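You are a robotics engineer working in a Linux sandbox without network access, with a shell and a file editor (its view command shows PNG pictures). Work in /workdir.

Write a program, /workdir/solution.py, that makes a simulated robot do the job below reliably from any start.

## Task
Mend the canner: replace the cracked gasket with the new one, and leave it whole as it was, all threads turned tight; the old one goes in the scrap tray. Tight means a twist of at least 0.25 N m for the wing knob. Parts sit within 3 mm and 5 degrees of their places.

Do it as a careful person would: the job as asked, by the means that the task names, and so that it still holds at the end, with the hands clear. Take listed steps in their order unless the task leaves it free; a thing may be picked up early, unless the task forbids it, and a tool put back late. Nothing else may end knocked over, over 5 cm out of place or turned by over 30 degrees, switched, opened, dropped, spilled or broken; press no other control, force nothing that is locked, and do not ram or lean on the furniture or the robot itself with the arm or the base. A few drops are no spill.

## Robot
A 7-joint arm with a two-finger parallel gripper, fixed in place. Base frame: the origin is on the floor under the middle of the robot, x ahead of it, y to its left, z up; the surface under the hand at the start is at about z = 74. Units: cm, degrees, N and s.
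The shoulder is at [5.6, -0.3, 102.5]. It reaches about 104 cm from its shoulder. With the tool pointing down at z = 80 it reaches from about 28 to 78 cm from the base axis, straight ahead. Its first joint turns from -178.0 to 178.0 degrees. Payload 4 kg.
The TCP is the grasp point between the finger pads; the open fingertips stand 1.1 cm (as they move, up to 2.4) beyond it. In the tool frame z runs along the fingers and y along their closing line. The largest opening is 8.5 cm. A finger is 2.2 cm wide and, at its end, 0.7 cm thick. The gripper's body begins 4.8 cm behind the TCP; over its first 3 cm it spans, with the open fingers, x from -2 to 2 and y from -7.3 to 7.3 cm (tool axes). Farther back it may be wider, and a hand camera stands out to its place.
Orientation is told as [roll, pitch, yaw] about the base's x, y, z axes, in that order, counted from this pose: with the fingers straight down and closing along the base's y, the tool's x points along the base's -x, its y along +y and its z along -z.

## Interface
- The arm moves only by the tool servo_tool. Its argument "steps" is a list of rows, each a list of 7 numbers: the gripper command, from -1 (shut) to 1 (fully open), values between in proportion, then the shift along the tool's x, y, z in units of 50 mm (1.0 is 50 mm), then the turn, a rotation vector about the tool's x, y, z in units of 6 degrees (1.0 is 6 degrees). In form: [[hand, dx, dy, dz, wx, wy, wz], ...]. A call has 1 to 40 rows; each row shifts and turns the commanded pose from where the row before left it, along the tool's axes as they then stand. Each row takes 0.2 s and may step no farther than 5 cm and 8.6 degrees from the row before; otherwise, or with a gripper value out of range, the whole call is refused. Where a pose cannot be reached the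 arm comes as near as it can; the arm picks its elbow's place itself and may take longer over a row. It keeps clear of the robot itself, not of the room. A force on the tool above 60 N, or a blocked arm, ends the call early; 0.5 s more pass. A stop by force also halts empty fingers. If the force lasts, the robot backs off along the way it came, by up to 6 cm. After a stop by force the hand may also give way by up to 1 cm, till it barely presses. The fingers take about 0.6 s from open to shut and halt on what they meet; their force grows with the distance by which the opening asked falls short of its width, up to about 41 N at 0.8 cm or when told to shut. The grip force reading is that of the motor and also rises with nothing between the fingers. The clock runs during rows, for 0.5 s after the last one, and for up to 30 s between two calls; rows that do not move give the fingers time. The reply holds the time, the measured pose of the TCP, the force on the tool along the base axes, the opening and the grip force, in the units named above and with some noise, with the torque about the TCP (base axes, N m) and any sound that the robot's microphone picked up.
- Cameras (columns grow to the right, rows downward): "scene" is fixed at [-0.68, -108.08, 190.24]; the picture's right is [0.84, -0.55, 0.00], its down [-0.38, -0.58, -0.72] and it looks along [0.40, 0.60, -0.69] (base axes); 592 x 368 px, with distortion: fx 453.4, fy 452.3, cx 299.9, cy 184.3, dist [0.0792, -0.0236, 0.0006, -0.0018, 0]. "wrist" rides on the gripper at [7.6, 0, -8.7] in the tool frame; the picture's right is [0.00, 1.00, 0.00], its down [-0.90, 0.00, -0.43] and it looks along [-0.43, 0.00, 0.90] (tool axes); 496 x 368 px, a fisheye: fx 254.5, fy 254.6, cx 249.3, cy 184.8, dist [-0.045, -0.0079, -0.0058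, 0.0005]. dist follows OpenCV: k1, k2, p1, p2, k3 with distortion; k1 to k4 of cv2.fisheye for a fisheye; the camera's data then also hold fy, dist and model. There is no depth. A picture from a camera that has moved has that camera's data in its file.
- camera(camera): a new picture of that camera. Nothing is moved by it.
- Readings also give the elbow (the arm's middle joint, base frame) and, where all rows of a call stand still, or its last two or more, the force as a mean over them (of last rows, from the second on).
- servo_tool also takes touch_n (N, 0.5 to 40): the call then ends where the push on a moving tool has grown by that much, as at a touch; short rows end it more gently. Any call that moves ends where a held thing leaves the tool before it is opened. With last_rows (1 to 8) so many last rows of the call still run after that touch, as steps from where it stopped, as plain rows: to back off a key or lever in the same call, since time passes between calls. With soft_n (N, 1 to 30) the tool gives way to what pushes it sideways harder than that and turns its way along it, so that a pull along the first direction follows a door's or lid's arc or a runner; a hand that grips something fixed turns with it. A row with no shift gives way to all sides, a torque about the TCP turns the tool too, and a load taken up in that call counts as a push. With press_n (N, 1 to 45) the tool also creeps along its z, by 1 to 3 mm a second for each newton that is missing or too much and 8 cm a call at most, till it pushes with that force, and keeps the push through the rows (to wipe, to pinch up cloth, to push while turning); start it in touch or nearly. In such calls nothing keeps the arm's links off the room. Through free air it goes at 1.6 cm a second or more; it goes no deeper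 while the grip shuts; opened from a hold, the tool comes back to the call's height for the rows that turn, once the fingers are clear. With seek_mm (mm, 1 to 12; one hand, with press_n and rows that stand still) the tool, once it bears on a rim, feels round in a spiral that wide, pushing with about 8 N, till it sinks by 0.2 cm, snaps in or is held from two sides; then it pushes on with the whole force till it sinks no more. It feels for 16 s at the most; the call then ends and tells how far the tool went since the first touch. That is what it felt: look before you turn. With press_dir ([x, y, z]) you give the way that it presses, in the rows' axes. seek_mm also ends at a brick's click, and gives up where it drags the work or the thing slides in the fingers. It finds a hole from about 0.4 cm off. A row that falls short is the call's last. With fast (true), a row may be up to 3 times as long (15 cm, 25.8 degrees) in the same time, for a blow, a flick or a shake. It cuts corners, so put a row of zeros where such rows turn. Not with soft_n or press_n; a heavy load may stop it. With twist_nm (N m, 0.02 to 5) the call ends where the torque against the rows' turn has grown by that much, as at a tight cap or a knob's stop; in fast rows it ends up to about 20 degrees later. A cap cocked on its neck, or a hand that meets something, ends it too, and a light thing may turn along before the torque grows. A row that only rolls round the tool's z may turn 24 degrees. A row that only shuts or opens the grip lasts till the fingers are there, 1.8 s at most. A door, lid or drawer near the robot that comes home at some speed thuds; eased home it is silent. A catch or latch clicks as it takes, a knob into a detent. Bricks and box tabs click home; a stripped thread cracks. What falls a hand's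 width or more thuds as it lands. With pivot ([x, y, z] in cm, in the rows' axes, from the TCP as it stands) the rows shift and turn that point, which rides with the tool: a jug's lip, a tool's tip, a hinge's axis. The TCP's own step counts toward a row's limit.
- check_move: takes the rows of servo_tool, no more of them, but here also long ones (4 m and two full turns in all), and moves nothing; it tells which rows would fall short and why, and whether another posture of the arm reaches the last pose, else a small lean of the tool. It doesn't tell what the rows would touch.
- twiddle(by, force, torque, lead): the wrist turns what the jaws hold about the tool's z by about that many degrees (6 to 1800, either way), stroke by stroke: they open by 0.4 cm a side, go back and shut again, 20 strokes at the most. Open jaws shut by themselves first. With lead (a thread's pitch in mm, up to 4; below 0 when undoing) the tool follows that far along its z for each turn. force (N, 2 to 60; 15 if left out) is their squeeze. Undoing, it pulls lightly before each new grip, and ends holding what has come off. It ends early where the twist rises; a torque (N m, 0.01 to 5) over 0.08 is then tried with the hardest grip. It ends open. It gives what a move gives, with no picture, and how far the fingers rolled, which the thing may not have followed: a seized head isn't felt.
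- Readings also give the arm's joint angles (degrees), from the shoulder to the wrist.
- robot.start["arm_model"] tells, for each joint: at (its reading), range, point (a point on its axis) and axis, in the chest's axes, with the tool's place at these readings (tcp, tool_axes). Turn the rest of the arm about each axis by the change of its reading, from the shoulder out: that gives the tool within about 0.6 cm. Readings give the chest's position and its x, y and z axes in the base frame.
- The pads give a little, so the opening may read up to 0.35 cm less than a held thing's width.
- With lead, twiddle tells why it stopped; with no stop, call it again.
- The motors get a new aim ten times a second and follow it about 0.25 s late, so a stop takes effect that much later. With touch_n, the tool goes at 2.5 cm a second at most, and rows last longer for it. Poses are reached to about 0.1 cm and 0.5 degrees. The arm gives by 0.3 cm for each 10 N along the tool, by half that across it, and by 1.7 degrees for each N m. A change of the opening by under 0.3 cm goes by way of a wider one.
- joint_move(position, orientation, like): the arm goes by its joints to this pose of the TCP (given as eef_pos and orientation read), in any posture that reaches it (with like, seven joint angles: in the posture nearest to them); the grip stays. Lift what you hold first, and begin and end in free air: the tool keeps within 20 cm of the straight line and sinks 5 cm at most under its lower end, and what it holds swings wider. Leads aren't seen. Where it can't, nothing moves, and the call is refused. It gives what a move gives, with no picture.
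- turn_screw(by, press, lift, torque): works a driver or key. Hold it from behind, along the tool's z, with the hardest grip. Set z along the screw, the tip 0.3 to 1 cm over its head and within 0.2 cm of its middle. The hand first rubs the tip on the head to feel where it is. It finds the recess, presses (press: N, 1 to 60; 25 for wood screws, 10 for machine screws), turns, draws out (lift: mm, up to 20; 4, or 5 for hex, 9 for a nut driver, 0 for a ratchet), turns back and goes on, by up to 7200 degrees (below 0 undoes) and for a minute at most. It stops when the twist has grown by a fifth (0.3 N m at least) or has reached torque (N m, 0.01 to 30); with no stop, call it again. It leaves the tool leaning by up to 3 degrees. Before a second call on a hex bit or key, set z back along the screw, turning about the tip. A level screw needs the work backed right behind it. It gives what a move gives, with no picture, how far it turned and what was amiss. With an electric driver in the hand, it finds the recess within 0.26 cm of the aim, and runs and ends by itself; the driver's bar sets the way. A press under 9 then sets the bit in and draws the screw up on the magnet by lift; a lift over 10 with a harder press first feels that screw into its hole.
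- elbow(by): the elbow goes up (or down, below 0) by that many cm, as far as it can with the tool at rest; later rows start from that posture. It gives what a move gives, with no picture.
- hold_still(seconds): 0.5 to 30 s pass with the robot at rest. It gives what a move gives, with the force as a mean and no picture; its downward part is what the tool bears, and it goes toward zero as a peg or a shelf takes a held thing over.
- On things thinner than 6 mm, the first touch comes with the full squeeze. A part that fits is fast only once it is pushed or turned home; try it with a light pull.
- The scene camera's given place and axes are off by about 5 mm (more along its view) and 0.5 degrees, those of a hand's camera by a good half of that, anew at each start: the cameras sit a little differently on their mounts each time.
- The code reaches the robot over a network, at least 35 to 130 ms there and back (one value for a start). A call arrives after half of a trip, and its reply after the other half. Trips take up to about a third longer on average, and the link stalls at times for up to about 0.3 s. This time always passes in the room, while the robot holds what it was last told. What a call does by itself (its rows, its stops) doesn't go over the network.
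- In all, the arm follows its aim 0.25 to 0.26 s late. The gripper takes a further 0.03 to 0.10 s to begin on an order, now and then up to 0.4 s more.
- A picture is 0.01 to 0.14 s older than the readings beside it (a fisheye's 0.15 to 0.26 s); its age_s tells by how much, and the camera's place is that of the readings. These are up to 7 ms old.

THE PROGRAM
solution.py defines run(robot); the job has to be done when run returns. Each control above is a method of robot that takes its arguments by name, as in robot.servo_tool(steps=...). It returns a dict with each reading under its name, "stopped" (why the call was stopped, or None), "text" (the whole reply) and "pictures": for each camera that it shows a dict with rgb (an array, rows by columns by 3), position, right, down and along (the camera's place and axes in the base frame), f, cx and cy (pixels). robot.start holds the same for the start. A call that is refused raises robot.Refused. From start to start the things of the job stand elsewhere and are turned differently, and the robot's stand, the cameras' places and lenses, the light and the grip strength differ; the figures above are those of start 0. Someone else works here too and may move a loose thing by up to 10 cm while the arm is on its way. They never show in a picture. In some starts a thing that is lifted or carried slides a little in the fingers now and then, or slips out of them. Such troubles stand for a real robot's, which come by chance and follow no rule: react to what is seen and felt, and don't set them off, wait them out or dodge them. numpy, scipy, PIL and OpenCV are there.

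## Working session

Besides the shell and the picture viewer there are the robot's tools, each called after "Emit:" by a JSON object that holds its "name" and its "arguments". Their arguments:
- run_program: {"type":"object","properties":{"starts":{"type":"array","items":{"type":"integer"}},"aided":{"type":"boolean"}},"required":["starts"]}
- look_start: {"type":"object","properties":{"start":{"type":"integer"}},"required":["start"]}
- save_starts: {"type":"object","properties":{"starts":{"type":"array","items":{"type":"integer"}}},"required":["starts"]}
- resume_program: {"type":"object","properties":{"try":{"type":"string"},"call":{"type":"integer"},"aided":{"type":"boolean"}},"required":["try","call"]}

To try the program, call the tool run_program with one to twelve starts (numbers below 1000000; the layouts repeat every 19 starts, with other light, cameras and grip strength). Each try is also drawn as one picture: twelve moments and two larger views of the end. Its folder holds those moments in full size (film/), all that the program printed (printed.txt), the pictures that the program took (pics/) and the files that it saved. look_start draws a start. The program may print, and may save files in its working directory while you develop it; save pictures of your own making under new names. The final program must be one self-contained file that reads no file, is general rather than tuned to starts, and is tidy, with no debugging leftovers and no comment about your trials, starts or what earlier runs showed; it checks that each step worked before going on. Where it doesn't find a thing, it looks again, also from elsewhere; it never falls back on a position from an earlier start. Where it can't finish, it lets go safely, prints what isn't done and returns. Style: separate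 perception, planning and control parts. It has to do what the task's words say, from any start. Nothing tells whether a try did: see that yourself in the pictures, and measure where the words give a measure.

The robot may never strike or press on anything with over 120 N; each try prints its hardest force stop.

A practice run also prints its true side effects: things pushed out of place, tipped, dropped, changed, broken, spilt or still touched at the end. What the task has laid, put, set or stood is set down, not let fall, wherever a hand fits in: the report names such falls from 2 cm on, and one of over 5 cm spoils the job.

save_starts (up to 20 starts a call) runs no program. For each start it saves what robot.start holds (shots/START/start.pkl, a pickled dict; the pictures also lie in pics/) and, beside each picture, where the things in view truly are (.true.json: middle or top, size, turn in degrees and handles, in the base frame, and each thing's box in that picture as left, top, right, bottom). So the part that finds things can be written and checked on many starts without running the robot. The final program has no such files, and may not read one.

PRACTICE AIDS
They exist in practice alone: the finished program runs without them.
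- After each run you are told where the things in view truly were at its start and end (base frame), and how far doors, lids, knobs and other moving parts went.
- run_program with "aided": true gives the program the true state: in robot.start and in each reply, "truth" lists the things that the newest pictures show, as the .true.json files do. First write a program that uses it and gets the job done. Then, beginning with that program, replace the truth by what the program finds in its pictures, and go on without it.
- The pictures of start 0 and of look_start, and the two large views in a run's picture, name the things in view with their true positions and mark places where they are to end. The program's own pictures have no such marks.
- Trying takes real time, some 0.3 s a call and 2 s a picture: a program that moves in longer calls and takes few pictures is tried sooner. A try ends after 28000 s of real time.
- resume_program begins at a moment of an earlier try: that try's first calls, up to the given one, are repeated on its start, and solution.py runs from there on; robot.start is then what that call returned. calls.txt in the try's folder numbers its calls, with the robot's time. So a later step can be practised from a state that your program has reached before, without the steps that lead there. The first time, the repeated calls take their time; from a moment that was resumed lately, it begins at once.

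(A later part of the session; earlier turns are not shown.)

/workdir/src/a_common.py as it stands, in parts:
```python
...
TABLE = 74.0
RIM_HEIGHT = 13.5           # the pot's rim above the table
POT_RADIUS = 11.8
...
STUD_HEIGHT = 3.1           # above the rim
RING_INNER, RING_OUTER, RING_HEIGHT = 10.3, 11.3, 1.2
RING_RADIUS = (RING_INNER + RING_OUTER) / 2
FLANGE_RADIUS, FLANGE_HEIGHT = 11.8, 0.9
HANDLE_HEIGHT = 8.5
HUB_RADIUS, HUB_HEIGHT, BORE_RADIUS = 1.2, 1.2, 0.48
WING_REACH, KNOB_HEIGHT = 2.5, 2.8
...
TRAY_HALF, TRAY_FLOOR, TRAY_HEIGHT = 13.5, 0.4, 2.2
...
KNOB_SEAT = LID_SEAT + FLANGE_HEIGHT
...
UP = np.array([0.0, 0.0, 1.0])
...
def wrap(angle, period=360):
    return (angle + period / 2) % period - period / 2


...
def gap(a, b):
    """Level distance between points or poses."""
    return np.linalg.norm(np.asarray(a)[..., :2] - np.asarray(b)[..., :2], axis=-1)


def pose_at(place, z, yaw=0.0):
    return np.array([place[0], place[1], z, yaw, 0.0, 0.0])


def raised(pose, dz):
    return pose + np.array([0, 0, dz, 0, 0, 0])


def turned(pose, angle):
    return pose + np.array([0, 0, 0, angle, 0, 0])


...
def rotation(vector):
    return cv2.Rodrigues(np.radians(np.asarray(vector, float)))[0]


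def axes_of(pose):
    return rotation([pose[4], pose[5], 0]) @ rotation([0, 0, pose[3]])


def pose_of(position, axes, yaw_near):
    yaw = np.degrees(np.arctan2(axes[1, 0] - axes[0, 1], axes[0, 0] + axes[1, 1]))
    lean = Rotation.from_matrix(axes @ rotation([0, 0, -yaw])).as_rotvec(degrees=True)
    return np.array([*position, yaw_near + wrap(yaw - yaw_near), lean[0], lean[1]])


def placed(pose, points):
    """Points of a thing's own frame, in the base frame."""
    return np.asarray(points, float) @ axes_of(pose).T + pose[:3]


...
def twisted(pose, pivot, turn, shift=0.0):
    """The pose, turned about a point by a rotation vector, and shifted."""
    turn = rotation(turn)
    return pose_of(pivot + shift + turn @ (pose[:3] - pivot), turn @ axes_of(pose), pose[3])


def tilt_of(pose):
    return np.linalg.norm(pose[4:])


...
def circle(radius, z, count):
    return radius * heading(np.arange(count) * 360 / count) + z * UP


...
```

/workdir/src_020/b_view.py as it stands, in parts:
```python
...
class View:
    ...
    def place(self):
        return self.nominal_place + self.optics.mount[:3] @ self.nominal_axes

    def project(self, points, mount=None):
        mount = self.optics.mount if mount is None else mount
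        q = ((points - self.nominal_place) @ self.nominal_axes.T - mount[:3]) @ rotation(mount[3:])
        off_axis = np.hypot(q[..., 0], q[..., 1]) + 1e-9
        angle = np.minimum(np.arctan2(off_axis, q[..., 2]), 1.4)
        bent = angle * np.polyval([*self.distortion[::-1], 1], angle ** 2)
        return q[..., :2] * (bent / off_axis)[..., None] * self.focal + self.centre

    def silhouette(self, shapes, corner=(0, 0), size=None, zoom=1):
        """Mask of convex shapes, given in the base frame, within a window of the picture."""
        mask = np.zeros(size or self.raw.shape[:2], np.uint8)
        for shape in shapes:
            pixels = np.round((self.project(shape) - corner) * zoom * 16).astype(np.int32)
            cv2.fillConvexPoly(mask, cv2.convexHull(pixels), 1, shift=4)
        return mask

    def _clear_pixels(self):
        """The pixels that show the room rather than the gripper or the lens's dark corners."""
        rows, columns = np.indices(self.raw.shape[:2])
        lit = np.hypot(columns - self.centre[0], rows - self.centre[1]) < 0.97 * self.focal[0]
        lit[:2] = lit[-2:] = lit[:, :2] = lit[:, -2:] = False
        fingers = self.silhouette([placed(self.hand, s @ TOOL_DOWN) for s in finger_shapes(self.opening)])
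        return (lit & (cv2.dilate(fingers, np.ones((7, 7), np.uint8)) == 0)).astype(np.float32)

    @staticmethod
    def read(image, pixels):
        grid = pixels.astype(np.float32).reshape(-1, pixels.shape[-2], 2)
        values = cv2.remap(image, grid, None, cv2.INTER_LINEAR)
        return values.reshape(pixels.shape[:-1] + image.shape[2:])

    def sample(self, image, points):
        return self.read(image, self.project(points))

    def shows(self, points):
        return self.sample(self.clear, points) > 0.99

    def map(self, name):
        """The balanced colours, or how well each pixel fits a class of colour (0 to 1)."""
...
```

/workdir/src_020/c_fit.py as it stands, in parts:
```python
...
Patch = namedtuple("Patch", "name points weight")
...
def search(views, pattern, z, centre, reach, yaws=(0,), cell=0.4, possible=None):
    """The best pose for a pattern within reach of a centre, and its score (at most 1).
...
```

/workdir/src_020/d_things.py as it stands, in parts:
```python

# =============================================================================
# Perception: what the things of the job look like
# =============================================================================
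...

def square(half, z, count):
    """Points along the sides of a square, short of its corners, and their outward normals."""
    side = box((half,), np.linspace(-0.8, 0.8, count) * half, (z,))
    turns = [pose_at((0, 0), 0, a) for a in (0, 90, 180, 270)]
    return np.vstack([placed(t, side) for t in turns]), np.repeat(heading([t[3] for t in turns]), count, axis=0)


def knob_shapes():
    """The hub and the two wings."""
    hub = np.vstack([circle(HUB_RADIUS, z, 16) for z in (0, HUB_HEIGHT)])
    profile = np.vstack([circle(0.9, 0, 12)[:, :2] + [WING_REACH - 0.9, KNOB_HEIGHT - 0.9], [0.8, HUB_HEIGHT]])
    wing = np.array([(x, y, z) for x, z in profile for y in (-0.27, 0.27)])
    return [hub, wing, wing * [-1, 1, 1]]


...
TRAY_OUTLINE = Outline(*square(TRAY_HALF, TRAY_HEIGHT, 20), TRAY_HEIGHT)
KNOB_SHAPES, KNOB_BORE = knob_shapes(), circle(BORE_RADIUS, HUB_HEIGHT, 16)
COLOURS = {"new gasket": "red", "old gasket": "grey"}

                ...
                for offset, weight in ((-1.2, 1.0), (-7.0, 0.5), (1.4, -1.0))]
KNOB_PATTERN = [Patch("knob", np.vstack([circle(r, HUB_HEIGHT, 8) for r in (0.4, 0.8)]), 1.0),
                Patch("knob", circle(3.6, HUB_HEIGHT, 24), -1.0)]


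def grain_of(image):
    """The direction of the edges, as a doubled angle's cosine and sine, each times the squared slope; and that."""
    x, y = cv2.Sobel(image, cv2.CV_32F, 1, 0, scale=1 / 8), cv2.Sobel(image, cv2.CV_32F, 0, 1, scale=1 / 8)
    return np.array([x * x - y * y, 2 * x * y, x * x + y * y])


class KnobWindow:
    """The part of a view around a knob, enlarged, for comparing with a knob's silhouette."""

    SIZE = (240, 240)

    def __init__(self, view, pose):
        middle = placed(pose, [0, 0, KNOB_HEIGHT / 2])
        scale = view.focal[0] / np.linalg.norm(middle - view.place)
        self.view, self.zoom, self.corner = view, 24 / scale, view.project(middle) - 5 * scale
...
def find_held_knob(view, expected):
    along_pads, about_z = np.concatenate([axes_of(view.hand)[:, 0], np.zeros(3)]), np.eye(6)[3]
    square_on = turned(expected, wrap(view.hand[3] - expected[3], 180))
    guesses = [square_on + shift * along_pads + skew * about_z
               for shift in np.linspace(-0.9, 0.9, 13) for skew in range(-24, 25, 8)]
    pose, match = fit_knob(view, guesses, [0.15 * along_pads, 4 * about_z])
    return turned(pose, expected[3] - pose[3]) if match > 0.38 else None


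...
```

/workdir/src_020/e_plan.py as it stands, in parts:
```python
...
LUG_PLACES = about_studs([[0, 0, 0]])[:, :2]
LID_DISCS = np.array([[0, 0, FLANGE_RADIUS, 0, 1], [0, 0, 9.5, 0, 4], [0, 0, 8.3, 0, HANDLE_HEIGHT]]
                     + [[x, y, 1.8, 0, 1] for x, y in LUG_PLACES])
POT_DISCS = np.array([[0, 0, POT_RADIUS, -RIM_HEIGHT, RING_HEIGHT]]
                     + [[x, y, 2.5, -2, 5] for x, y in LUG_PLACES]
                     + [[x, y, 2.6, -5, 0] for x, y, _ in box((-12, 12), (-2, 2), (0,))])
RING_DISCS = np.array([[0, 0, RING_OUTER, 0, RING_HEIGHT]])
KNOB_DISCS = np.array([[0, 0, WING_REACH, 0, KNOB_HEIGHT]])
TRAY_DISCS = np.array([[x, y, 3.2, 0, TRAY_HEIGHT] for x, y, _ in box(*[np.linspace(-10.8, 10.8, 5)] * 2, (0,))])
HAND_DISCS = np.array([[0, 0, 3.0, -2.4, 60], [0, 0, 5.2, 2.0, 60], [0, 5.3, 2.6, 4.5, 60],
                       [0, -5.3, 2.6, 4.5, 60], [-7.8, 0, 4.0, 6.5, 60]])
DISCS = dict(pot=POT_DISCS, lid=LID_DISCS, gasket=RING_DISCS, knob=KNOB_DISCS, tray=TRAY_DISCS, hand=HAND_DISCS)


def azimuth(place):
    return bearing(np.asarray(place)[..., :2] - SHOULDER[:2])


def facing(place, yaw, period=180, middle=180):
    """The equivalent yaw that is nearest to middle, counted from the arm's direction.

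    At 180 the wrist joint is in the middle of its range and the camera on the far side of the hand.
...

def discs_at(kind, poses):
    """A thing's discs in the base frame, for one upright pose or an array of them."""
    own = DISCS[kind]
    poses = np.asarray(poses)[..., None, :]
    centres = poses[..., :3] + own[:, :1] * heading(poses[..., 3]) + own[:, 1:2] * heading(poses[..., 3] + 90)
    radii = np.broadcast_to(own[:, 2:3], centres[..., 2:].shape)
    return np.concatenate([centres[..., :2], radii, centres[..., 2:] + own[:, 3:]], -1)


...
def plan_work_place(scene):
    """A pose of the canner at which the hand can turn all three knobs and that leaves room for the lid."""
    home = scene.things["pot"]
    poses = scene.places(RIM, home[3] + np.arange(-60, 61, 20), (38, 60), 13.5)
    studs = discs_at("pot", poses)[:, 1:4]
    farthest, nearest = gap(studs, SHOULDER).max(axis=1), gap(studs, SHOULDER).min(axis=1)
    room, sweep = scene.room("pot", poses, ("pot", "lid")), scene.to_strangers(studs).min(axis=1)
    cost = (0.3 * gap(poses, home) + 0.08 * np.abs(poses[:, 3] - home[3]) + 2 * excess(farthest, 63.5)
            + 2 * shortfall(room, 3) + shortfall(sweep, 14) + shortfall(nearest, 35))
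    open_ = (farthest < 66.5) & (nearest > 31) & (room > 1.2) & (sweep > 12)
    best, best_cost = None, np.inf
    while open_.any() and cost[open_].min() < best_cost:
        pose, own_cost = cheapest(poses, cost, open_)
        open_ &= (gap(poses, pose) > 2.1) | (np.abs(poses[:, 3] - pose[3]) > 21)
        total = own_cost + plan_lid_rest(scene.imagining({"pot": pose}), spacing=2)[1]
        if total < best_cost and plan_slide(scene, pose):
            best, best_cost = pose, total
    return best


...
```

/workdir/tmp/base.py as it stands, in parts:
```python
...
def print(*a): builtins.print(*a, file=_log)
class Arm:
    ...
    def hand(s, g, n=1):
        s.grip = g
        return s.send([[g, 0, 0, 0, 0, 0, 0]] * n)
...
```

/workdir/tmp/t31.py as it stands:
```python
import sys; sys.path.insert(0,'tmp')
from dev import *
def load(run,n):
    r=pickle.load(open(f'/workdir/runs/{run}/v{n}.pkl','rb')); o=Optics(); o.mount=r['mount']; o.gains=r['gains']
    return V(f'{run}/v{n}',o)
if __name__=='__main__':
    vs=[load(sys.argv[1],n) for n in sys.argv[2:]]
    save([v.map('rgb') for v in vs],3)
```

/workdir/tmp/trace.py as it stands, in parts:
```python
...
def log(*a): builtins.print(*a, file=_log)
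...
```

View /workdir/tmp/a.png

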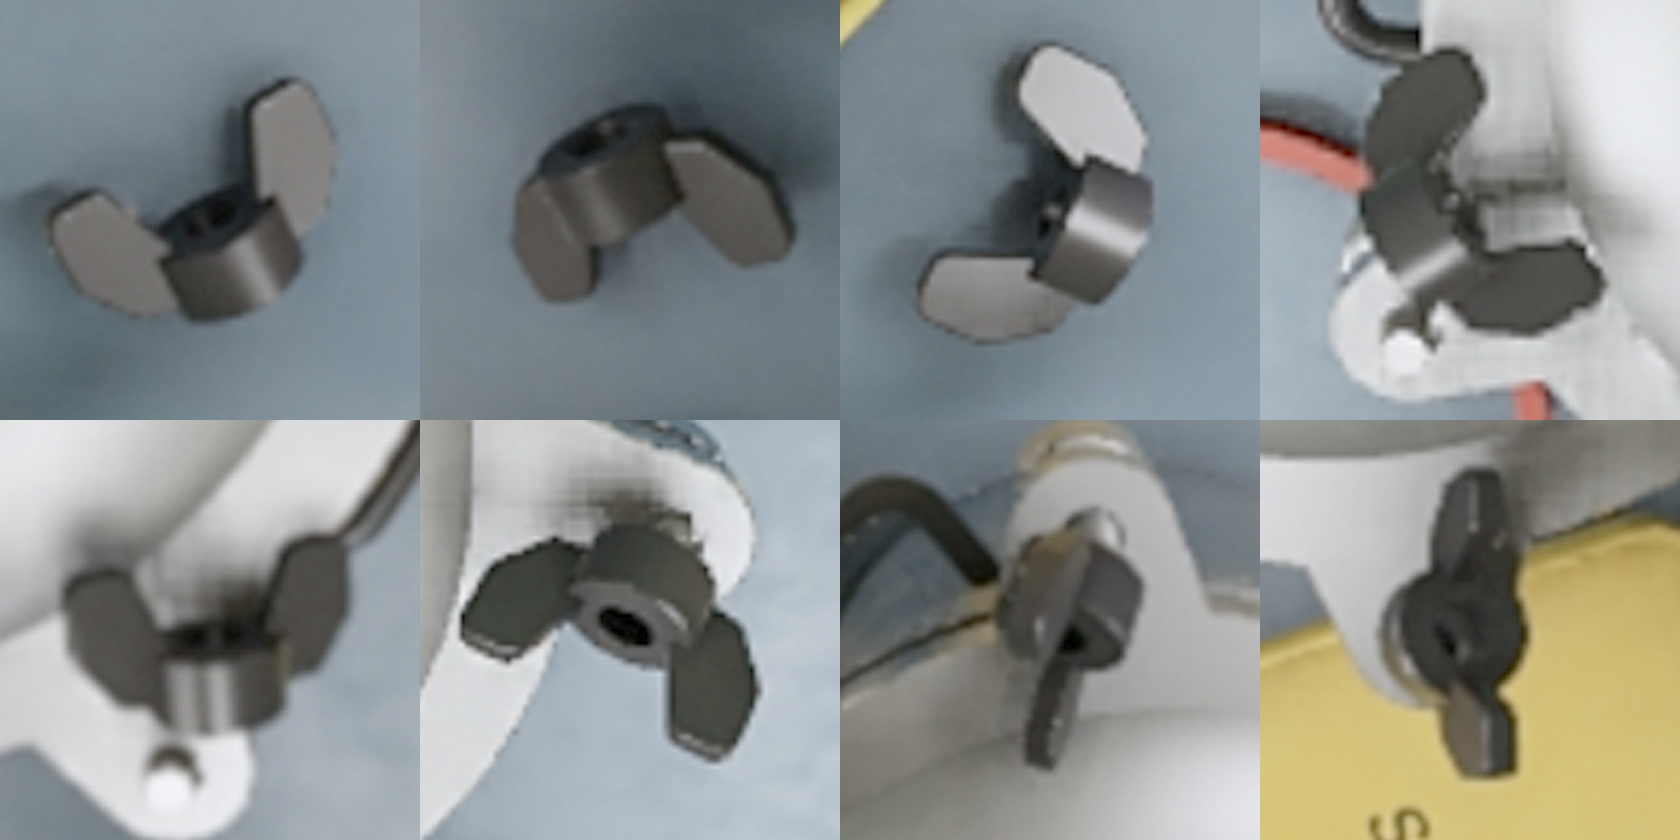

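```bash
cd /workdir && python3 - <<'EOF'
s = open('src/d_things.py').read()
a = s.index('class KnobWindow:'); b = s.index('# =============================================================================\n# Perception: where the things are')
new = '''class Window:
    """The part of a view around a point, at a set scale, for comparing with a thing's silhouette."""

    SIZE = (240, 240)

    def __init__(self, view, middle, radius):
        span = radius * view.focal[0] / np.linalg.norm(middle - view.place)
        self.view, self.zoom, self.corner = view, self.SIZE[0] / 2 / span, view.project(middle) - span
        warp = self.zoom * np.column_stack([np.eye(2), -self.corner])
        self.clear, colour, rgb = (cv2.warpAffine(image, warp, self.SIZE, borderMode=cv2.BORDER_REPLICATE)
                                   for image in (view.clear, view.map("knob"), view.map("rgb")))
        self.colour = colour * self.clear
        r, g, b = cv2.split(np.log(cv2.GaussianBlur(rgb, (0, 0), 1.2) + 10))
        grain = grain_of(g) + grain_of(2 * (b - r))
        self.grain = grain[:2] * self.clear / (grain[2] + 0.001)

    def draw(self, pose, shapes):
        """The shapes' mask, cut out with a margin, and the rows and columns that it covers."""
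        mask = self.view.silhouette([placed(pose, s) for s in shapes], self.corner, self.SIZE, self.zoom)
        x, y, width, height = cv2.boundingRect(mask)
        part = np.s_[max(y - 7, 0):y + height + 7, max(x - 7, 0):x + width + 7]
        return mask[part], part

    def edges(self, mask, part):
        """How well the picture's edges run along a mask's border, be it lighter or darker inside."""
        border = grain_of(cv2.GaussianBlur(mask.astype(np.float32), (0, 0), 1.0))
        length = np.sqrt(border[2])
        agreement = (border[:2] * self.grain[:, part[0], part[1]]).sum(axis=0) / (length + 1e-6)
        return agreement.sum() / max((length * self.clear[part]).sum(), 0.4 * length.sum(), 1)

    def knob_match(self, pose):
        """How well a knob at this pose accounts for the colours and edges (at most 1)."""
        mask, part = self.draw(pose, KNOB_SHAPES)
        inside, halo = mask > 0, cv2.dilate(mask, np.ones((13, 13), np.uint8)) > mask
        area = max(self.clear[part][inside].sum(), 0.4 * inside.sum(), 1)
        colour = (self.colour[part][inside].sum() - self.colour[part][halo].sum()) / area
        from_above = (self.view.place - pose[:3]) @ axes_of(pose)[:, 2] > 0
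        bore = self.edges(*self.draw(pose, [KNOB_BORE + from_above * HUB_HEIGHT * UP]))
        return 0.2 * colour + 0.6 * self.edges(mask, part) + 0.2 * bore


def middle_of(knob):
    return placed(knob, KNOB_HEIGHT / 2 * UP)


def fit_knob(views, guesses, moves, count=3):
    """Improves the best few guesses by ever smaller moves (a shift, and a turn about the knob's middle).

    Returns the best pose and its match.
    """
    windows = [Window(view, np.mean([middle_of(guess) for guess in guesses], axis=0), 5.0) for view in views]

    def match(pose):
        return np.mean([window.knob_match(pose) for window in windows])

    def improved(pose):
        best = match(pose)
        for scale, move, sign in itertools.product((1, 1, 0.5, 0.5, 0.25, 0.25, 0.12), moves, (1, -1)):
            for _ in range(4):
                trial = twisted(pose, middle_of(pose), sign * scale * move[3:], sign * scale * move[:3])
                score = match(trial)
                if score <= best:
                    break
                pose, best = trial, score
        return pose, best

    return max(map(improved, sorted(guesses, key=match)[-count:]), key=lambda found: found[1])


def fit_upright_knob(view, place, doubt):
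    """The pose of a knob that stands within doubt of a place, turned any way."""
    offsets = np.arange(-doubt, doubt + 0.01, 0.3)
    guesses = [pose_at(place[:2] + shift[:2], place[2], yaw)
               for shift in box(offsets, offsets, (0,)) for yaw in range(0, 180, 10)]
    return fit_knob([view], guesses, KNOB_MOVES[[0, 1, 5]])


'''
s = s[:a] + new + s[b:]
s = s.replace('''    profile = np.vstack([circle(0.9, 0, 12)[:, :2] + [WING_REACH - 0.9, KNOB_HEIGHT - 0.9], [0.8, HUB_HEIGHT]])
''', '''    profile = ((0.9, 0.2), (1.6, 0.3), (2.4, 1.2), (2.5, 2.5), (2.1, 2.8), (1.6, 2.6), (0.9, 1.4))
''')
s = s.replace("KNOB_SHAPES, KNOB_BORE = knob_shapes(), circle(BORE_RADIUS, HUB_HEIGHT, 16)\n", "KNOB_SHAPES, KNOB_BORE = knob_shapes(), circle(BORE_RADIUS, 0.0, 16)\nKNOB_MOVES = np.diag([0.2, 0.2, 0.2, 6.0, 6.0, 6.0])\n")
s = s.replace('''    along_pads, about_z = np.concatenate([axes_of(view.hand)[:, 0], np.zeros(3)]), np.eye(6)[3]
    square_on = turned(expected, wrap(view.hand[3] - expected[3], 180))
    guesses = [square_on + shift * along_pads + skew * about_z
               for shift in np.linspace(-0.9, 0.9, 13) for skew in range(-24, 25, 8)]
    pose, match = fit_knob(view, guesses, [0.15 * along_pads, 4 * about_z])
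''', '''    along_pads = np.concatenate([axes_of(view.hand)[:, 0], np.zeros(3)])
    square_on = turned(expected, wrap(view.hand[3] - expected[3], 180))
    guesses = [turned(square_on + shift * along_pads, skew)
               for shift in np.linspace(-0.9, 0.9, 13) for skew in range(-24, 25, 8)]
    pose, match = fit_knob([view], guesses, [0.15 * along_pads, KNOB_MOVES[5]])
''')
open('src/d_things.py', 'w').write(s)
EOF
cat > tmp/t51.py <<'EOF'
# fit with true middle/tilt as the start; then tune the wing polygon
from drops import *
cs = pickle.load(open('/workdir/tmp/dropcases.pkl', 'rb'))
cs = [c for c in cs if c['true'][3] > 0 and c['B']]
def at(mid, yaw, tilt, spin):
    A = rotation([0, 0, yaw]) @ rotation([tilt, 0, 0]) @ rotation([0, 0, spin])
    return pose_of(mid - 1.4 * A[:, 2], A, 0)
out = []
for c in cs:
    t0 = time.time(); vs = [load(c['run'], n) for n in c['B']]; mid = c['true'][:3]
    gs = [at(mid, y, c['true'][3], sp) for y in range(0, 360, 12) for sp in (range(0, 180, 15) if c['true'][3] < 60 else (-22, -10, 0, 10, 22))]
    p, m = fit_knob(vs, gs, KNOB_MOVES, 2)
    A = axes_of(p)
    print(c['run'], c['true'], 'mid err', middle_of(p) - mid, f'tilt {tilt_of(p):.0f} roll {np.degrees(np.arcsin(A[2,0])):.0f} m {m:.2f}', [round(Window(v, mid, 5).knob_match(p), 2) for v in vs], f'{time.time() - t0:.1f}s')
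    out.append((c, p))
pickle.dump(out, open('/workdir/tmp/dropfits.pkl', 'wb'))
EOF
cd tmp && python3 t51.py
```

```text
021_start41 [ 61.5 -12.   90.7  90. ] mid err [-0.18  0.05  0.02] tilt 89 roll -25 m 0.64 [np.float32(0.61), np.float32(0.68), np.float32(0.64)] 0.6s
021_start43 [51.8  5.6 90.7 90. ] mid err [ 0.1   0.05 -0.05] tilt 87 roll -23 m 0.62 [np.float32(0.62), np.float32(0.56), np.float32(0.67)] 0.7s
021_start43 [ 49.3 -15.8  91.4  38. ] mid err [0.   0.15 0.1 ] tilt 39 roll 15 m 0.78 [np.float32(0.77), np.float32(0.82), np.float32(0.75)] 1.0s
021_start44 [ 36.8  31.2  90.6 117. ] mid err [-0.05  0.1  -0.1 ] tilt 117 roll -2 m 0.69 [np.float32(0.75), np.float32(0.69), np.float32(0.64)] 0.6s
021_start45 [ 43.7 -30.7  75.1  90. ] mid err [ 0.05 -0.15  0.07] tilt 86 roll 21 m 0.60 [np.float32(0.6), np.float32(0.54), np.float32(0.67)] 0.6s
021_start45 [ 62.8 -26.4  75.1  90. ] mid err [ 0.05 -0.05 -0.03] tilt 90 roll -24 m 0.68 [np.float32(0.65), np.float32(0.68), np.float32(0.7)] 0.6s
021_start48 [46.3 -1.9 91.4 36. ] mid err [0.   0.1  0.28] tilt 37 roll 33 m 0.61 [np.float32(0.6), np.float32(0.63), np.float32(0.59)] 0.9s
021_start48 [ 50.5 -22.9  91.4  37. ] mid err [0.   0.15 0.18] tilt 38 roll 33 m 0.62 [np.float32(0.6), np.float32(0.64), np.float32(0.64)] 0.9s
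021_start53 [75.5 19.6 75.1 90. ] mid err [-0.1  -0.05 -0.03] tilt 89 roll -23 m 0.64 [np.float32(0.58), np.float32(0.68), np.float32(0.67)] 0.6s
021_start53 [ 39.7  35.3  75.  121. ] mid err [-0.05 -0.05 -0.05] tilt 123 roll 1 m 0.74 [np.float32(0.75), np.float32(0.75), np.float32(0.73)] 0.6s
021_start54 [ 53.  -25.   75.1  90. ] mid err [ 0.03 -0.05  0.  ] tilt 90 roll 21 m 0.70 [np.float32(0.7), np.float32(0.65), np.float32(0.73)] 0.7s
021_start56 [ 65.2 -12.4  90.7 113. ] mid err [ 0.   0.  -0.1] tilt 117 roll -9 m 0.46 [np.float32(0.44), np.float32(0.47), np.float32(0.46)] 0.7s
021_start56 [54.6 15.  75.1 90. ] mid err [-0.1   0.05 -0.2 ] tilt 90 roll 26 m 0.64 [np.float32(0.68), np.float32(0.6), np.float32(0.65)] 0.7s
021_start56 [ 47.9 -10.1  90.7  90. ] mid err [-0.    0.   -0.18] tilt 93 roll 22 m 0.62 [np.float32(0.59), np.float32(0.63), np.float32(0.63)] 0.7s
```

```bash
cd /workdir && cat > tmp/t52.py <<'EOF'
from drops import *
out = pickle.load(open('/workdir/tmp/dropfits.pkl', 'rb'))
P = np.array([(0.9, 0.2, .27), (1.6, 0.3, .27), (2.4, 1.2, .27), (2.5, 2.5, .27), (2.1, 2.8, .27), (1.6, 2.6, .27), (0.9, 1.4, .27)]); H = np.array([1.2, 1.2])
def setshape(P, H):
    hub = np.vstack([circle(H[0], z, 16) for z in (0, H[1])])
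    wing = np.array([(x, s * t, z) for x, z, t in P for s in (-1, 1)])
    G['KNOB_SHAPES'] = [hub, wing, wing * [-1, 1, 1]]
views = [[load(c['run'], n) for n in c['B']] for c, p in out]; poses = [p for c, p in out]
for it in range(4):
    setshape(P, H)
    poses = [fit_knob(vs, [p], KNOB_MOVES * 0.5, 1)[0] for vs, p in zip(views, poses)]
    W = [(Window(v, middle_of(p), 5), p) for vs, p in zip(views, poses) for v in vs]
    def f(P, H): setshape(P, H); return np.mean([w.edges(*w.draw(p, G['KNOB_SHAPES'])) for w, p in W])
    best = f(P, H); print('start', best)
    for st in (0.15, 0.08, 0.04):
        for i in range(len(P)):
            for j in range(3):
                for sg in (1, -1):
                    for _ in range(3):
                        Q = P.copy(); Q[i, j] += sg * st * (0.5 if j == 2 else 1); s = f(Q, H)
                        if s <= best: break
                        P, best = Q, s
        for j in range(2):
            for sg in (1, -1):
                K = H.copy(); K[j] += sg * st * 0.5; s = f(P, K)
                if s > best: H, best = K, s
    print(it, best, P.tolist().__repr__()[:0], P.ravel(), H)
for (c, _), p in zip(out, poses): print(c['true'], middle_of(p) - c['true'][:3], round(tilt_of(p)), round(np.degrees(np.arcsin(axes_of(p)[2, 0]))), min(placed(p, s)[:, 2].min() for s in G['KNOB_SHAPES']).round(2))
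EOF
cd tmp && time python3 t52.py
```

```text
start 0.67772496
0 0.7210944  [0.82 0.16 0.31 1.72 0.38 0.25 2.48 1.35 0.21 2.42 2.46 0.28 2.18 2.69 0.25 1.45 2.6  0.23 0.9  1.4  0.25] [1.16 1.22]
start 0.7286886
1 0.7328894  [0.75 0.12 0.23 1.72 0.38 0.23 2.44 1.35 0.23 2.42 2.46 0.24 2.18 2.69 0.21 1.45 2.6  0.25 0.9  1.4  0.27] [1.14 1.22]
start 0.7354885
2 0.7364625  [0.75 0.12 0.23 1.72 0.42 0.25 2.44 1.35 0.23 2.42 2.46 0.24 2.18 2.69 0.23 1.45 2.6  0.25 0.86 1.32 0.27] [1.14 1.22]
start 0.7354534
3 0.7364543  [0.9  0.12 0.19 1.72 0.42 0.25 2.44 1.35 0.21 2.42 2.46 0.24 2.18 2.69 0.23 1.45 2.6  0.25 0.86 1.32 0.31] [1.14 1.22]
[ 61.5 -12.   90.7  90. ] [-0.18  0.05  0.04] 89 -24 89.54
[51.8  5.6 90.7 90. ] [ 0.1   0.05 -0.  ] 86 -21 89.47
[ 49.3 -15.8  91.4  38. ] [0.01 0.14 0.11] 40 14 89.71
[ 36.8  31.2  90.6 117. ] [-0.05  0.1  -0.05] 118 -2 89.63
[ 43.7 -30.7  75.1  90. ] [ 0.03 -0.13  0.07] 89 19 74.0
[ 62.8 -26.4  75.1  90. ] [ 0.05 -0.05 -0.04] 89 -21 73.89
[46.3 -1.9 91.4 36. ] [-0.02  0.07  0.25] 37 33 89.85
[ 50.5 -22.9  91.4  37. ] [0.   0.16 0.21] 37 32 89.81
[75.5 19.6 75.1 90. ] [-0.07 -0.04 -0.01] 89 -23 73.92
[ 39.7  35.3  75.  121. ] [-0.06 -0.05 -0.03] 123 1 74.07
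[ 53.  -25.   75.1  90. ] [ 0.05 -0.06  0.08] 89 20 74.01
[ 65.2 -12.4  90.7 113. ] [-0.06 -0.02 -0.09] 114 -8 89.59
[54.6 15.  75.1 90. ] [-0.07  0.05 -0.21] 89 21 73.73
[ 47.9 -10.1  90.7  90. ] [ 0.01  0.   -0.09] 92 21 89.47
real	0m16.162s
user	0m15.984s
sys	0m0.376s
```

```bash
cd /workdir && python3 - <<'EOF'
def sub(f, a, b):
    s = open(f).read(); assert s.count(a) == 1, (f, a, s.count(a)); open(f, 'w').write(s.replace(a, b))
f = 'src/d_things.py'
sub(f, '''    profile = ((0.9, 0.2), (1.6, 0.3), (2.4, 1.2), (2.5, 2.5), (2.1, 2.8), (1.6, 2.6), (0.9, 1.4))
    wing = np.array([(x, y, z) for x, z in profile for y in (-0.27, 0.27)])
''', '''    profile = ((0.8, 0.1), (1.7, 0.4), (2.46, 1.35), (2.46, 2.45), (2.2, 2.73), (1.45, 2.6), (0.85, 1.35))
    wing = np.array([(x, y, z) for x, z in profile for y in (-0.24, 0.24)])
''')
sub(f, '''KNOB_PATTERN = [Patch("knob", np.vstack([circle(r, HUB_HEIGHT, 8) for r in (0.4, 0.8)]), 1.0),
                Patch("knob", circle(3.6, HUB_HEIGHT, 24), -1.0)]
''', '''HANDLE_BAR = box((-5.5, 5.5), (-1.1, 1.1), (HANDLE_HEIGHT - 1.6, HANDLE_HEIGHT))

# How a knob may come to rest: its tilt, its turn about its own axis and the height of its middle.
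KNOB_RESTS = [(0, 0, 1.4), (90, 21, 1.15), (90, -21, 1.15), (121, 0, 1.0), (0, 0, 2.3),
              (37, 0, 1.8), (37, 60, 1.8), (37, 120, 1.8)]
''')
sub(f, '''def square(half, z, count):''', '''def knob_pattern(name):
    return [Patch(name, np.vstack([circle(r, HUB_HEIGHT, 8) for r in (0.4, 0.8)]), 1.0),
            Patch(name, circle(3.6, HUB_HEIGHT, 24), -1.0)]


def square(half, z, count):''')
sub(f, '''    return fit_knob([view], guesses, KNOB_MOVES[[0, 1, 5]])
''', '''    return fit_knob([view], guesses, KNOB_MOVES[[0, 1, 5]])


def fit_resting_knob(views, place):
    """The pose of a knob that stands, lies or leans near a place."""
    guesses = []
    for tilt, spin, height in KNOB_RESTS:
        for yaw in range(0, 360 if tilt else 180, 15):
            axes = rotation(yaw * UP) @ rotation([tilt, 0, 0]) @ rotation(spin * UP)
            pose = pose_of(place[:3] + height * UP - KNOB_HEIGHT / 2 * axes[:, 2], axes, 0)
            guesses += [pose + shift for shift in np.pad(box((-0.5, 0, 0.5), (-0.5, 0, 0.5), (0,)), ((0, 0), (0, 3)))]
    return fit_knob(views, guesses, KNOB_MOVES, count=10)
''')
sub('src/b_view.py', '''    @staticmethod
    def read(image, pixels):''', '''    def without(self, shapes):
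        """A copy that leaves out what the shapes hide."""
        other = copy.copy(self)
        other.clear = self.clear * (1 - self.silhouette(shapes))
        return other

    @staticmethod
    def read(image, pixels):''')
f = 'src/e_plan.py'
sub(f, '''LID_DISCS = np.array([[0, 0, FLANGE_RADIUS, 0, 1], [0, 0, 9.5, 0, 4], [0, 0, 8.3, 0, HANDLE_HEIGHT]]
                     + [[x, y, 1.8, 0, 1] for x, y in LUG_PLACES])
POT_DISCS = np.array([[0, 0, POT_RADIUS, -RIM_HEIGHT, RING_HEIGHT]]
                     + [[x, y, 2.5, -2, 5] for x, y in LUG_PLACES]
                     + [[x, y, 2.6, -5, 0] for x, y, _ in box((-12, 12), (-2, 2), (0,))])
''', '''LID_DISCS = np.array([[0, 0, radius, 0, top] for radius, top in
                      ((FLANGE_RADIUS, FLANGE_HEIGHT), (10.0, 1.8), (9.3, 4), (8.3, HANDLE_HEIGHT))]
                     + [[x, y, 1.8, 0, FLANGE_HEIGHT] for x, y in LUG_PLACES])
POT_DISCS = np.array([[x, y, 2.5, -2, 5] for x, y in LUG_PLACES] + [[0, 0, POT_RADIUS, -RIM_HEIGHT, RING_HEIGHT]]
                     + [[x, y, 2.6, -5, 0] for x, y, _ in box((-12, 12), (-2, 2), (0,))])
''')
sub(f, '''studs = discs_at("pot", poses)[:, 1:4]''', '''studs = discs_at("pot", poses)[:, :3]''')
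sub(f, '''tray=TRAY_DISCS, hand=HAND_DISCS)
''', '''tray=TRAY_DISCS, hand=HAND_DISCS)

# Finer shapes, for getting the fingers in between things.
BARE_STUDS = [[x, y, *size] for x, y in LUG_PLACES for size in ((1.6, -2, RING_HEIGHT), (0.5, 0, STUD_HEIGHT))]
TRAY_RIM = [[*point[:2] * min(1.25, (TRAY_HALF - 0.4) / np.abs(point).max()), 0.7, 0, TRAY_HEIGHT]
            for point in circle(TRAY_HALF + 0.7, 0, 120)]
FINE_DISCS = dict(DISCS, pot=np.vstack([BARE_STUDS, POT_DISCS[3:]]),
                  gasket=np.array([[x, y, 0.65, 0, RING_HEIGHT] for x, y, _ in circle(RING_RADIUS, 0, 80)]),
                  tray=np.vstack([TRAY_RIM, [0, 0, TRAY_HALF, 0, TRAY_FLOOR]]))
''')
sub(f, '''def discs_at(kind, poses):
    """A thing's discs in the base frame, for one upright pose or an array of them."""
    own = DISCS[kind]
''', '''def discs_at(kind, poses, fine=False):
    """A thing's discs in the base frame, for one upright pose or an array of them."""
    own = (FINE_DISCS if fine else DISCS)[kind]
''')
EOF
cat > tmp/t53.py <<'EOF'
from drops import *
cs = pickle.load(open('/workdir/tmp/dropcases.pkl', 'rb'))
which = sys.argv[1]
for c in cs[int(sys.argv[2])::2]:
    if not c[which]: continue
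    vs = [load(c['run'], n) for n in c[which]]; pot = c['pot']; lid = raised(pot, 1.2); mid = c['true'][:3]
    discs = np.vstack([discs_at('pot', pot, True), discs_at('lid', lid, True)])
    shapes = [np.vstack([circle(r, z, 24) for z in (lo, hi)]) + [x, y, 0] for x, y, r, lo, hi in discs]
    t0 = time.time()
    if mid[2] < 80:
        ms = [v.without(shapes) for v in vs]
        res = [search(ms, knob_pattern('knob'), TABLE, mid, 14, cell=0.25, possible=lambda p: gap(p, pot) > 12.4)]
    else:
        ms = vs
        res = [search(ms, knob_pattern(n), KNOB_SEAT, mid, 14, cell=0.25, possible=lambda p: np.abs(gap(p, pot) - 12) < 3) for n in ('knob', 'dark')]
    g = res[-1][0]
    ms = [v for v in ms if v.shows(raised(g, 1.2)[None, :3])[0]]
    p, m = fit_resting_knob(ms, g)
    print(c['run'][4:], c['true'], *[f'{gap(g, mid):.1f}/{s:.2f}' for g, s in res], len(ms), 'err', middle_of(p) - mid, f'tilt {tilt_of(p):.0f} m {m:.2f} {time.time() - t0:.1f}s', '' if np.linalg.norm(middle_of(p) - mid) < 0.4 and abs(tilt_of(p) - c['true'][3]) < 9 else 'BAD')
EOF
cd tmp && (python3 t53.py A 0 > o0 & python3 t53.py A 1 > o1; wait; cat o0 o1)
```

```text
start41 [68.3  9.6 91.9  0. ] 0.6/0.91 0.6/0.75 3 err [-0.1  -0.02  0.13] tilt 0 m 0.73 3.5s 
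start41 [ 61.5 -12.   90.7  90. ] 0.9/0.87 0.9/0.79 3 err [-0.15  0.    0.05] tilt 91 m 0.63 3.4s 
start43 [51.8  5.6 90.7 90. ] 0.6/0.93 1.0/0.86 3 err [0.13 0.   0.03] tilt 88 m 0.68 3.5s 
start44 [57.2 36.  91.9  0. ] 0.6/0.82 0.6/0.48 3 err [-0.05  0.    0.05] tilt 0 m 0.67 3.5s 
start44 [ 36.8  31.2  90.6 117. ] 0.8/0.93 0.8/0.93 3 err [0.  0.1 0. ] tilt 118 m 0.73 3.5s 
start45 [ 43.7 -30.7  75.1  90. ] 0.8/1.00 1 err [0.32 0.55 0.9 ] tilt 43 m 0.65 1.2s BAD
start46 [ 66.7 -12.9  91.9   0. ] 0.5/0.82 0.5/0.58 3 err [-0.17  0.   -0.  ] tilt 2 m 0.64 3.5s 
start46 [46.6 -1.2 91.9  0. ] 0.5/0.83 0.6/0.74 3 err [-0.15  0.05  0.2 ] tilt 0 m 0.63 3.4s 
start47 [46.  -0.3 91.9  0. ] 1.5/0.78 0.7/0.66 3 err [0.07 0.1  0.13] tilt 1 m 0.65 3.5s 
start48 [77.8  5.8 75.4  0. ] 0.0/1.00 3 err [-0.1   0.1   0.05] tilt 1 m 0.71 3.5s 
start48 [ 50.5 -22.9  91.4  37. ] 0.8/0.78 0.5/0.88 3 err [0.02 0.15 0.18] tilt 36 m 0.62 3.4s 
start49 [48.   0.9 91.9  0. ] 1.5/0.83 0.8/0.69 3 err [0.1  0.08 0.08] tilt 1 m 0.67 3.5s 
start53 [75.5 19.6 75.1 90. ] 1.1/1.00 3 err [ 0.05  0.   -0.3 ] tilt 87 m 0.63 3.4s 
start53 [ 39.7  35.3  75.  121. ] 0.7/0.56 1 err [0.2  0.15 0.8 ] tilt 31 m 0.40 1.2s BAD
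start54 [46.7  1.  91.9  0. ] 1.3/0.87 0.7/0.72 3 err [ 0.05 -0.05  0.15] tilt 1 m 0.63 3.5s 
start55 [68.8  3.5 91.9  0. ] 0.2/0.89 0.7/0.69 3 err [0.1  0.05 0.02] tilt 1 m 0.71 3.4s 
start55 [ 64.8 -19.4  91.9   0. ] 0.8/0.80 0.6/0.63 3 err [0.15 0.15 0.07] tilt 1 m 0.66 3.6s 
start56 [54.6 15.  75.1 90. ] 0.9/0.86 3 err [-0.1   0.15 -0.37] tilt 89 m 0.56 3.4s BAD
start41 [46.7  0.8 91.9  0. ] 0.9/0.82 0.6/0.74 3 err [-0.15  0.05  0.1 ] tilt 1 m 0.64 3.9s 
start43 [69.5 -4.4 91.9  0. ] 0.6/0.79 0.7/0.61 3 err [0.07 0.05 0.05] tilt 1 m 0.70 3.5s 
start43 [ 49.3 -15.8  91.4  38. ] 0.6/0.90 0.8/0.76 3 err [-0.02  0.17  0.05] tilt 40 m 0.84 3.6s 
start44 [40.1 51.7 91.9  0. ] 0.6/0.91 0.6/0.65 3 err [-0.1 -0.   0. ] tilt 1 m 0.74 3.5s 
start45 [68.4 11.7 91.9  0. ] 0.2/0.92 0.4/0.76 3 err [ 0.   -0.1   0.07] tilt 0 m 0.74 3.5s 
start45 [ 62.8 -26.4  75.1  90. ] 1.0/0.99 3 err [0.05 0.05 0.35] tilt 87 m 0.66 3.5s 
start46 [65.6 10.5 75.4  0. ] 0.4/0.80 2 err [-0.1  -0.05 -0.05] tilt 4 m 0.66 2.4s 
start47 [68.8 -4.5 91.9  0. ] 0.6/0.90 0.6/0.59 3 err [ 0.   -0.02  0.07] tilt 2 m 0.70 3.5s 
start47 [ 53.7 -22.2  91.9   0. ] 0.8/0.72 0.6/0.67 3 err [0.07 0.03 0.1 ] tilt 2 m 0.67 3.5s 
start48 [46.3 -1.9 91.4 36. ] 0.6/0.96 0.2/0.96 3 err [-0.03  0.12  0.2 ] tilt 36 m 0.64 3.5s 
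start49 [ 67.6 -11.4  91.9   0. ] 0.8/0.81 0.6/0.64 3 err [0.15 0.08 0.02] tilt 1 m 0.65 3.4s 
start49 [ 47.2 -22.3  91.9   0. ] 0.8/0.75 0.8/0.67 3 err [0.15 0.   0.05] tilt 1 m 0.65 3.5s 
start53 [52.5 34.3 91.9  0. ] 0.6/0.92 0.6/0.68 3 err [-0.08  0.    0.05] tilt 0 m 0.73 3.3s 
start54 [65.1 15.3 91.9  0. ] 0.2/0.93 0.6/0.74 3 err [ 0.   -0.1   0.15] tilt 1 m 0.74 3.5s 
start54 [ 53.  -25.   75.1  90. ] 0.9/0.99 3 err [ 0.   -0.2  -0.15] tilt 90 m 0.72 3.3s 
start55 [47.  -4.4 91.9  0. ] 0.7/0.84 0.5/0.64 3 err [0.08 0.05 0.03] tilt 0 m 0.66 3.6s 
start56 [ 65.2 -12.4  90.7 113. ] 1.1/0.68 1.3/0.76 3 err [ 0.95 -0.35  0.5 ] tilt 94 m 0.32 3.5s BAD
start56 [ 47.9 -10.1  90.7  90. ] 0.6/0.93 0.8/0.95 3 err [ 0.02 -0.05 -0.15] tilt 89 m 0.68 3.5s 
```

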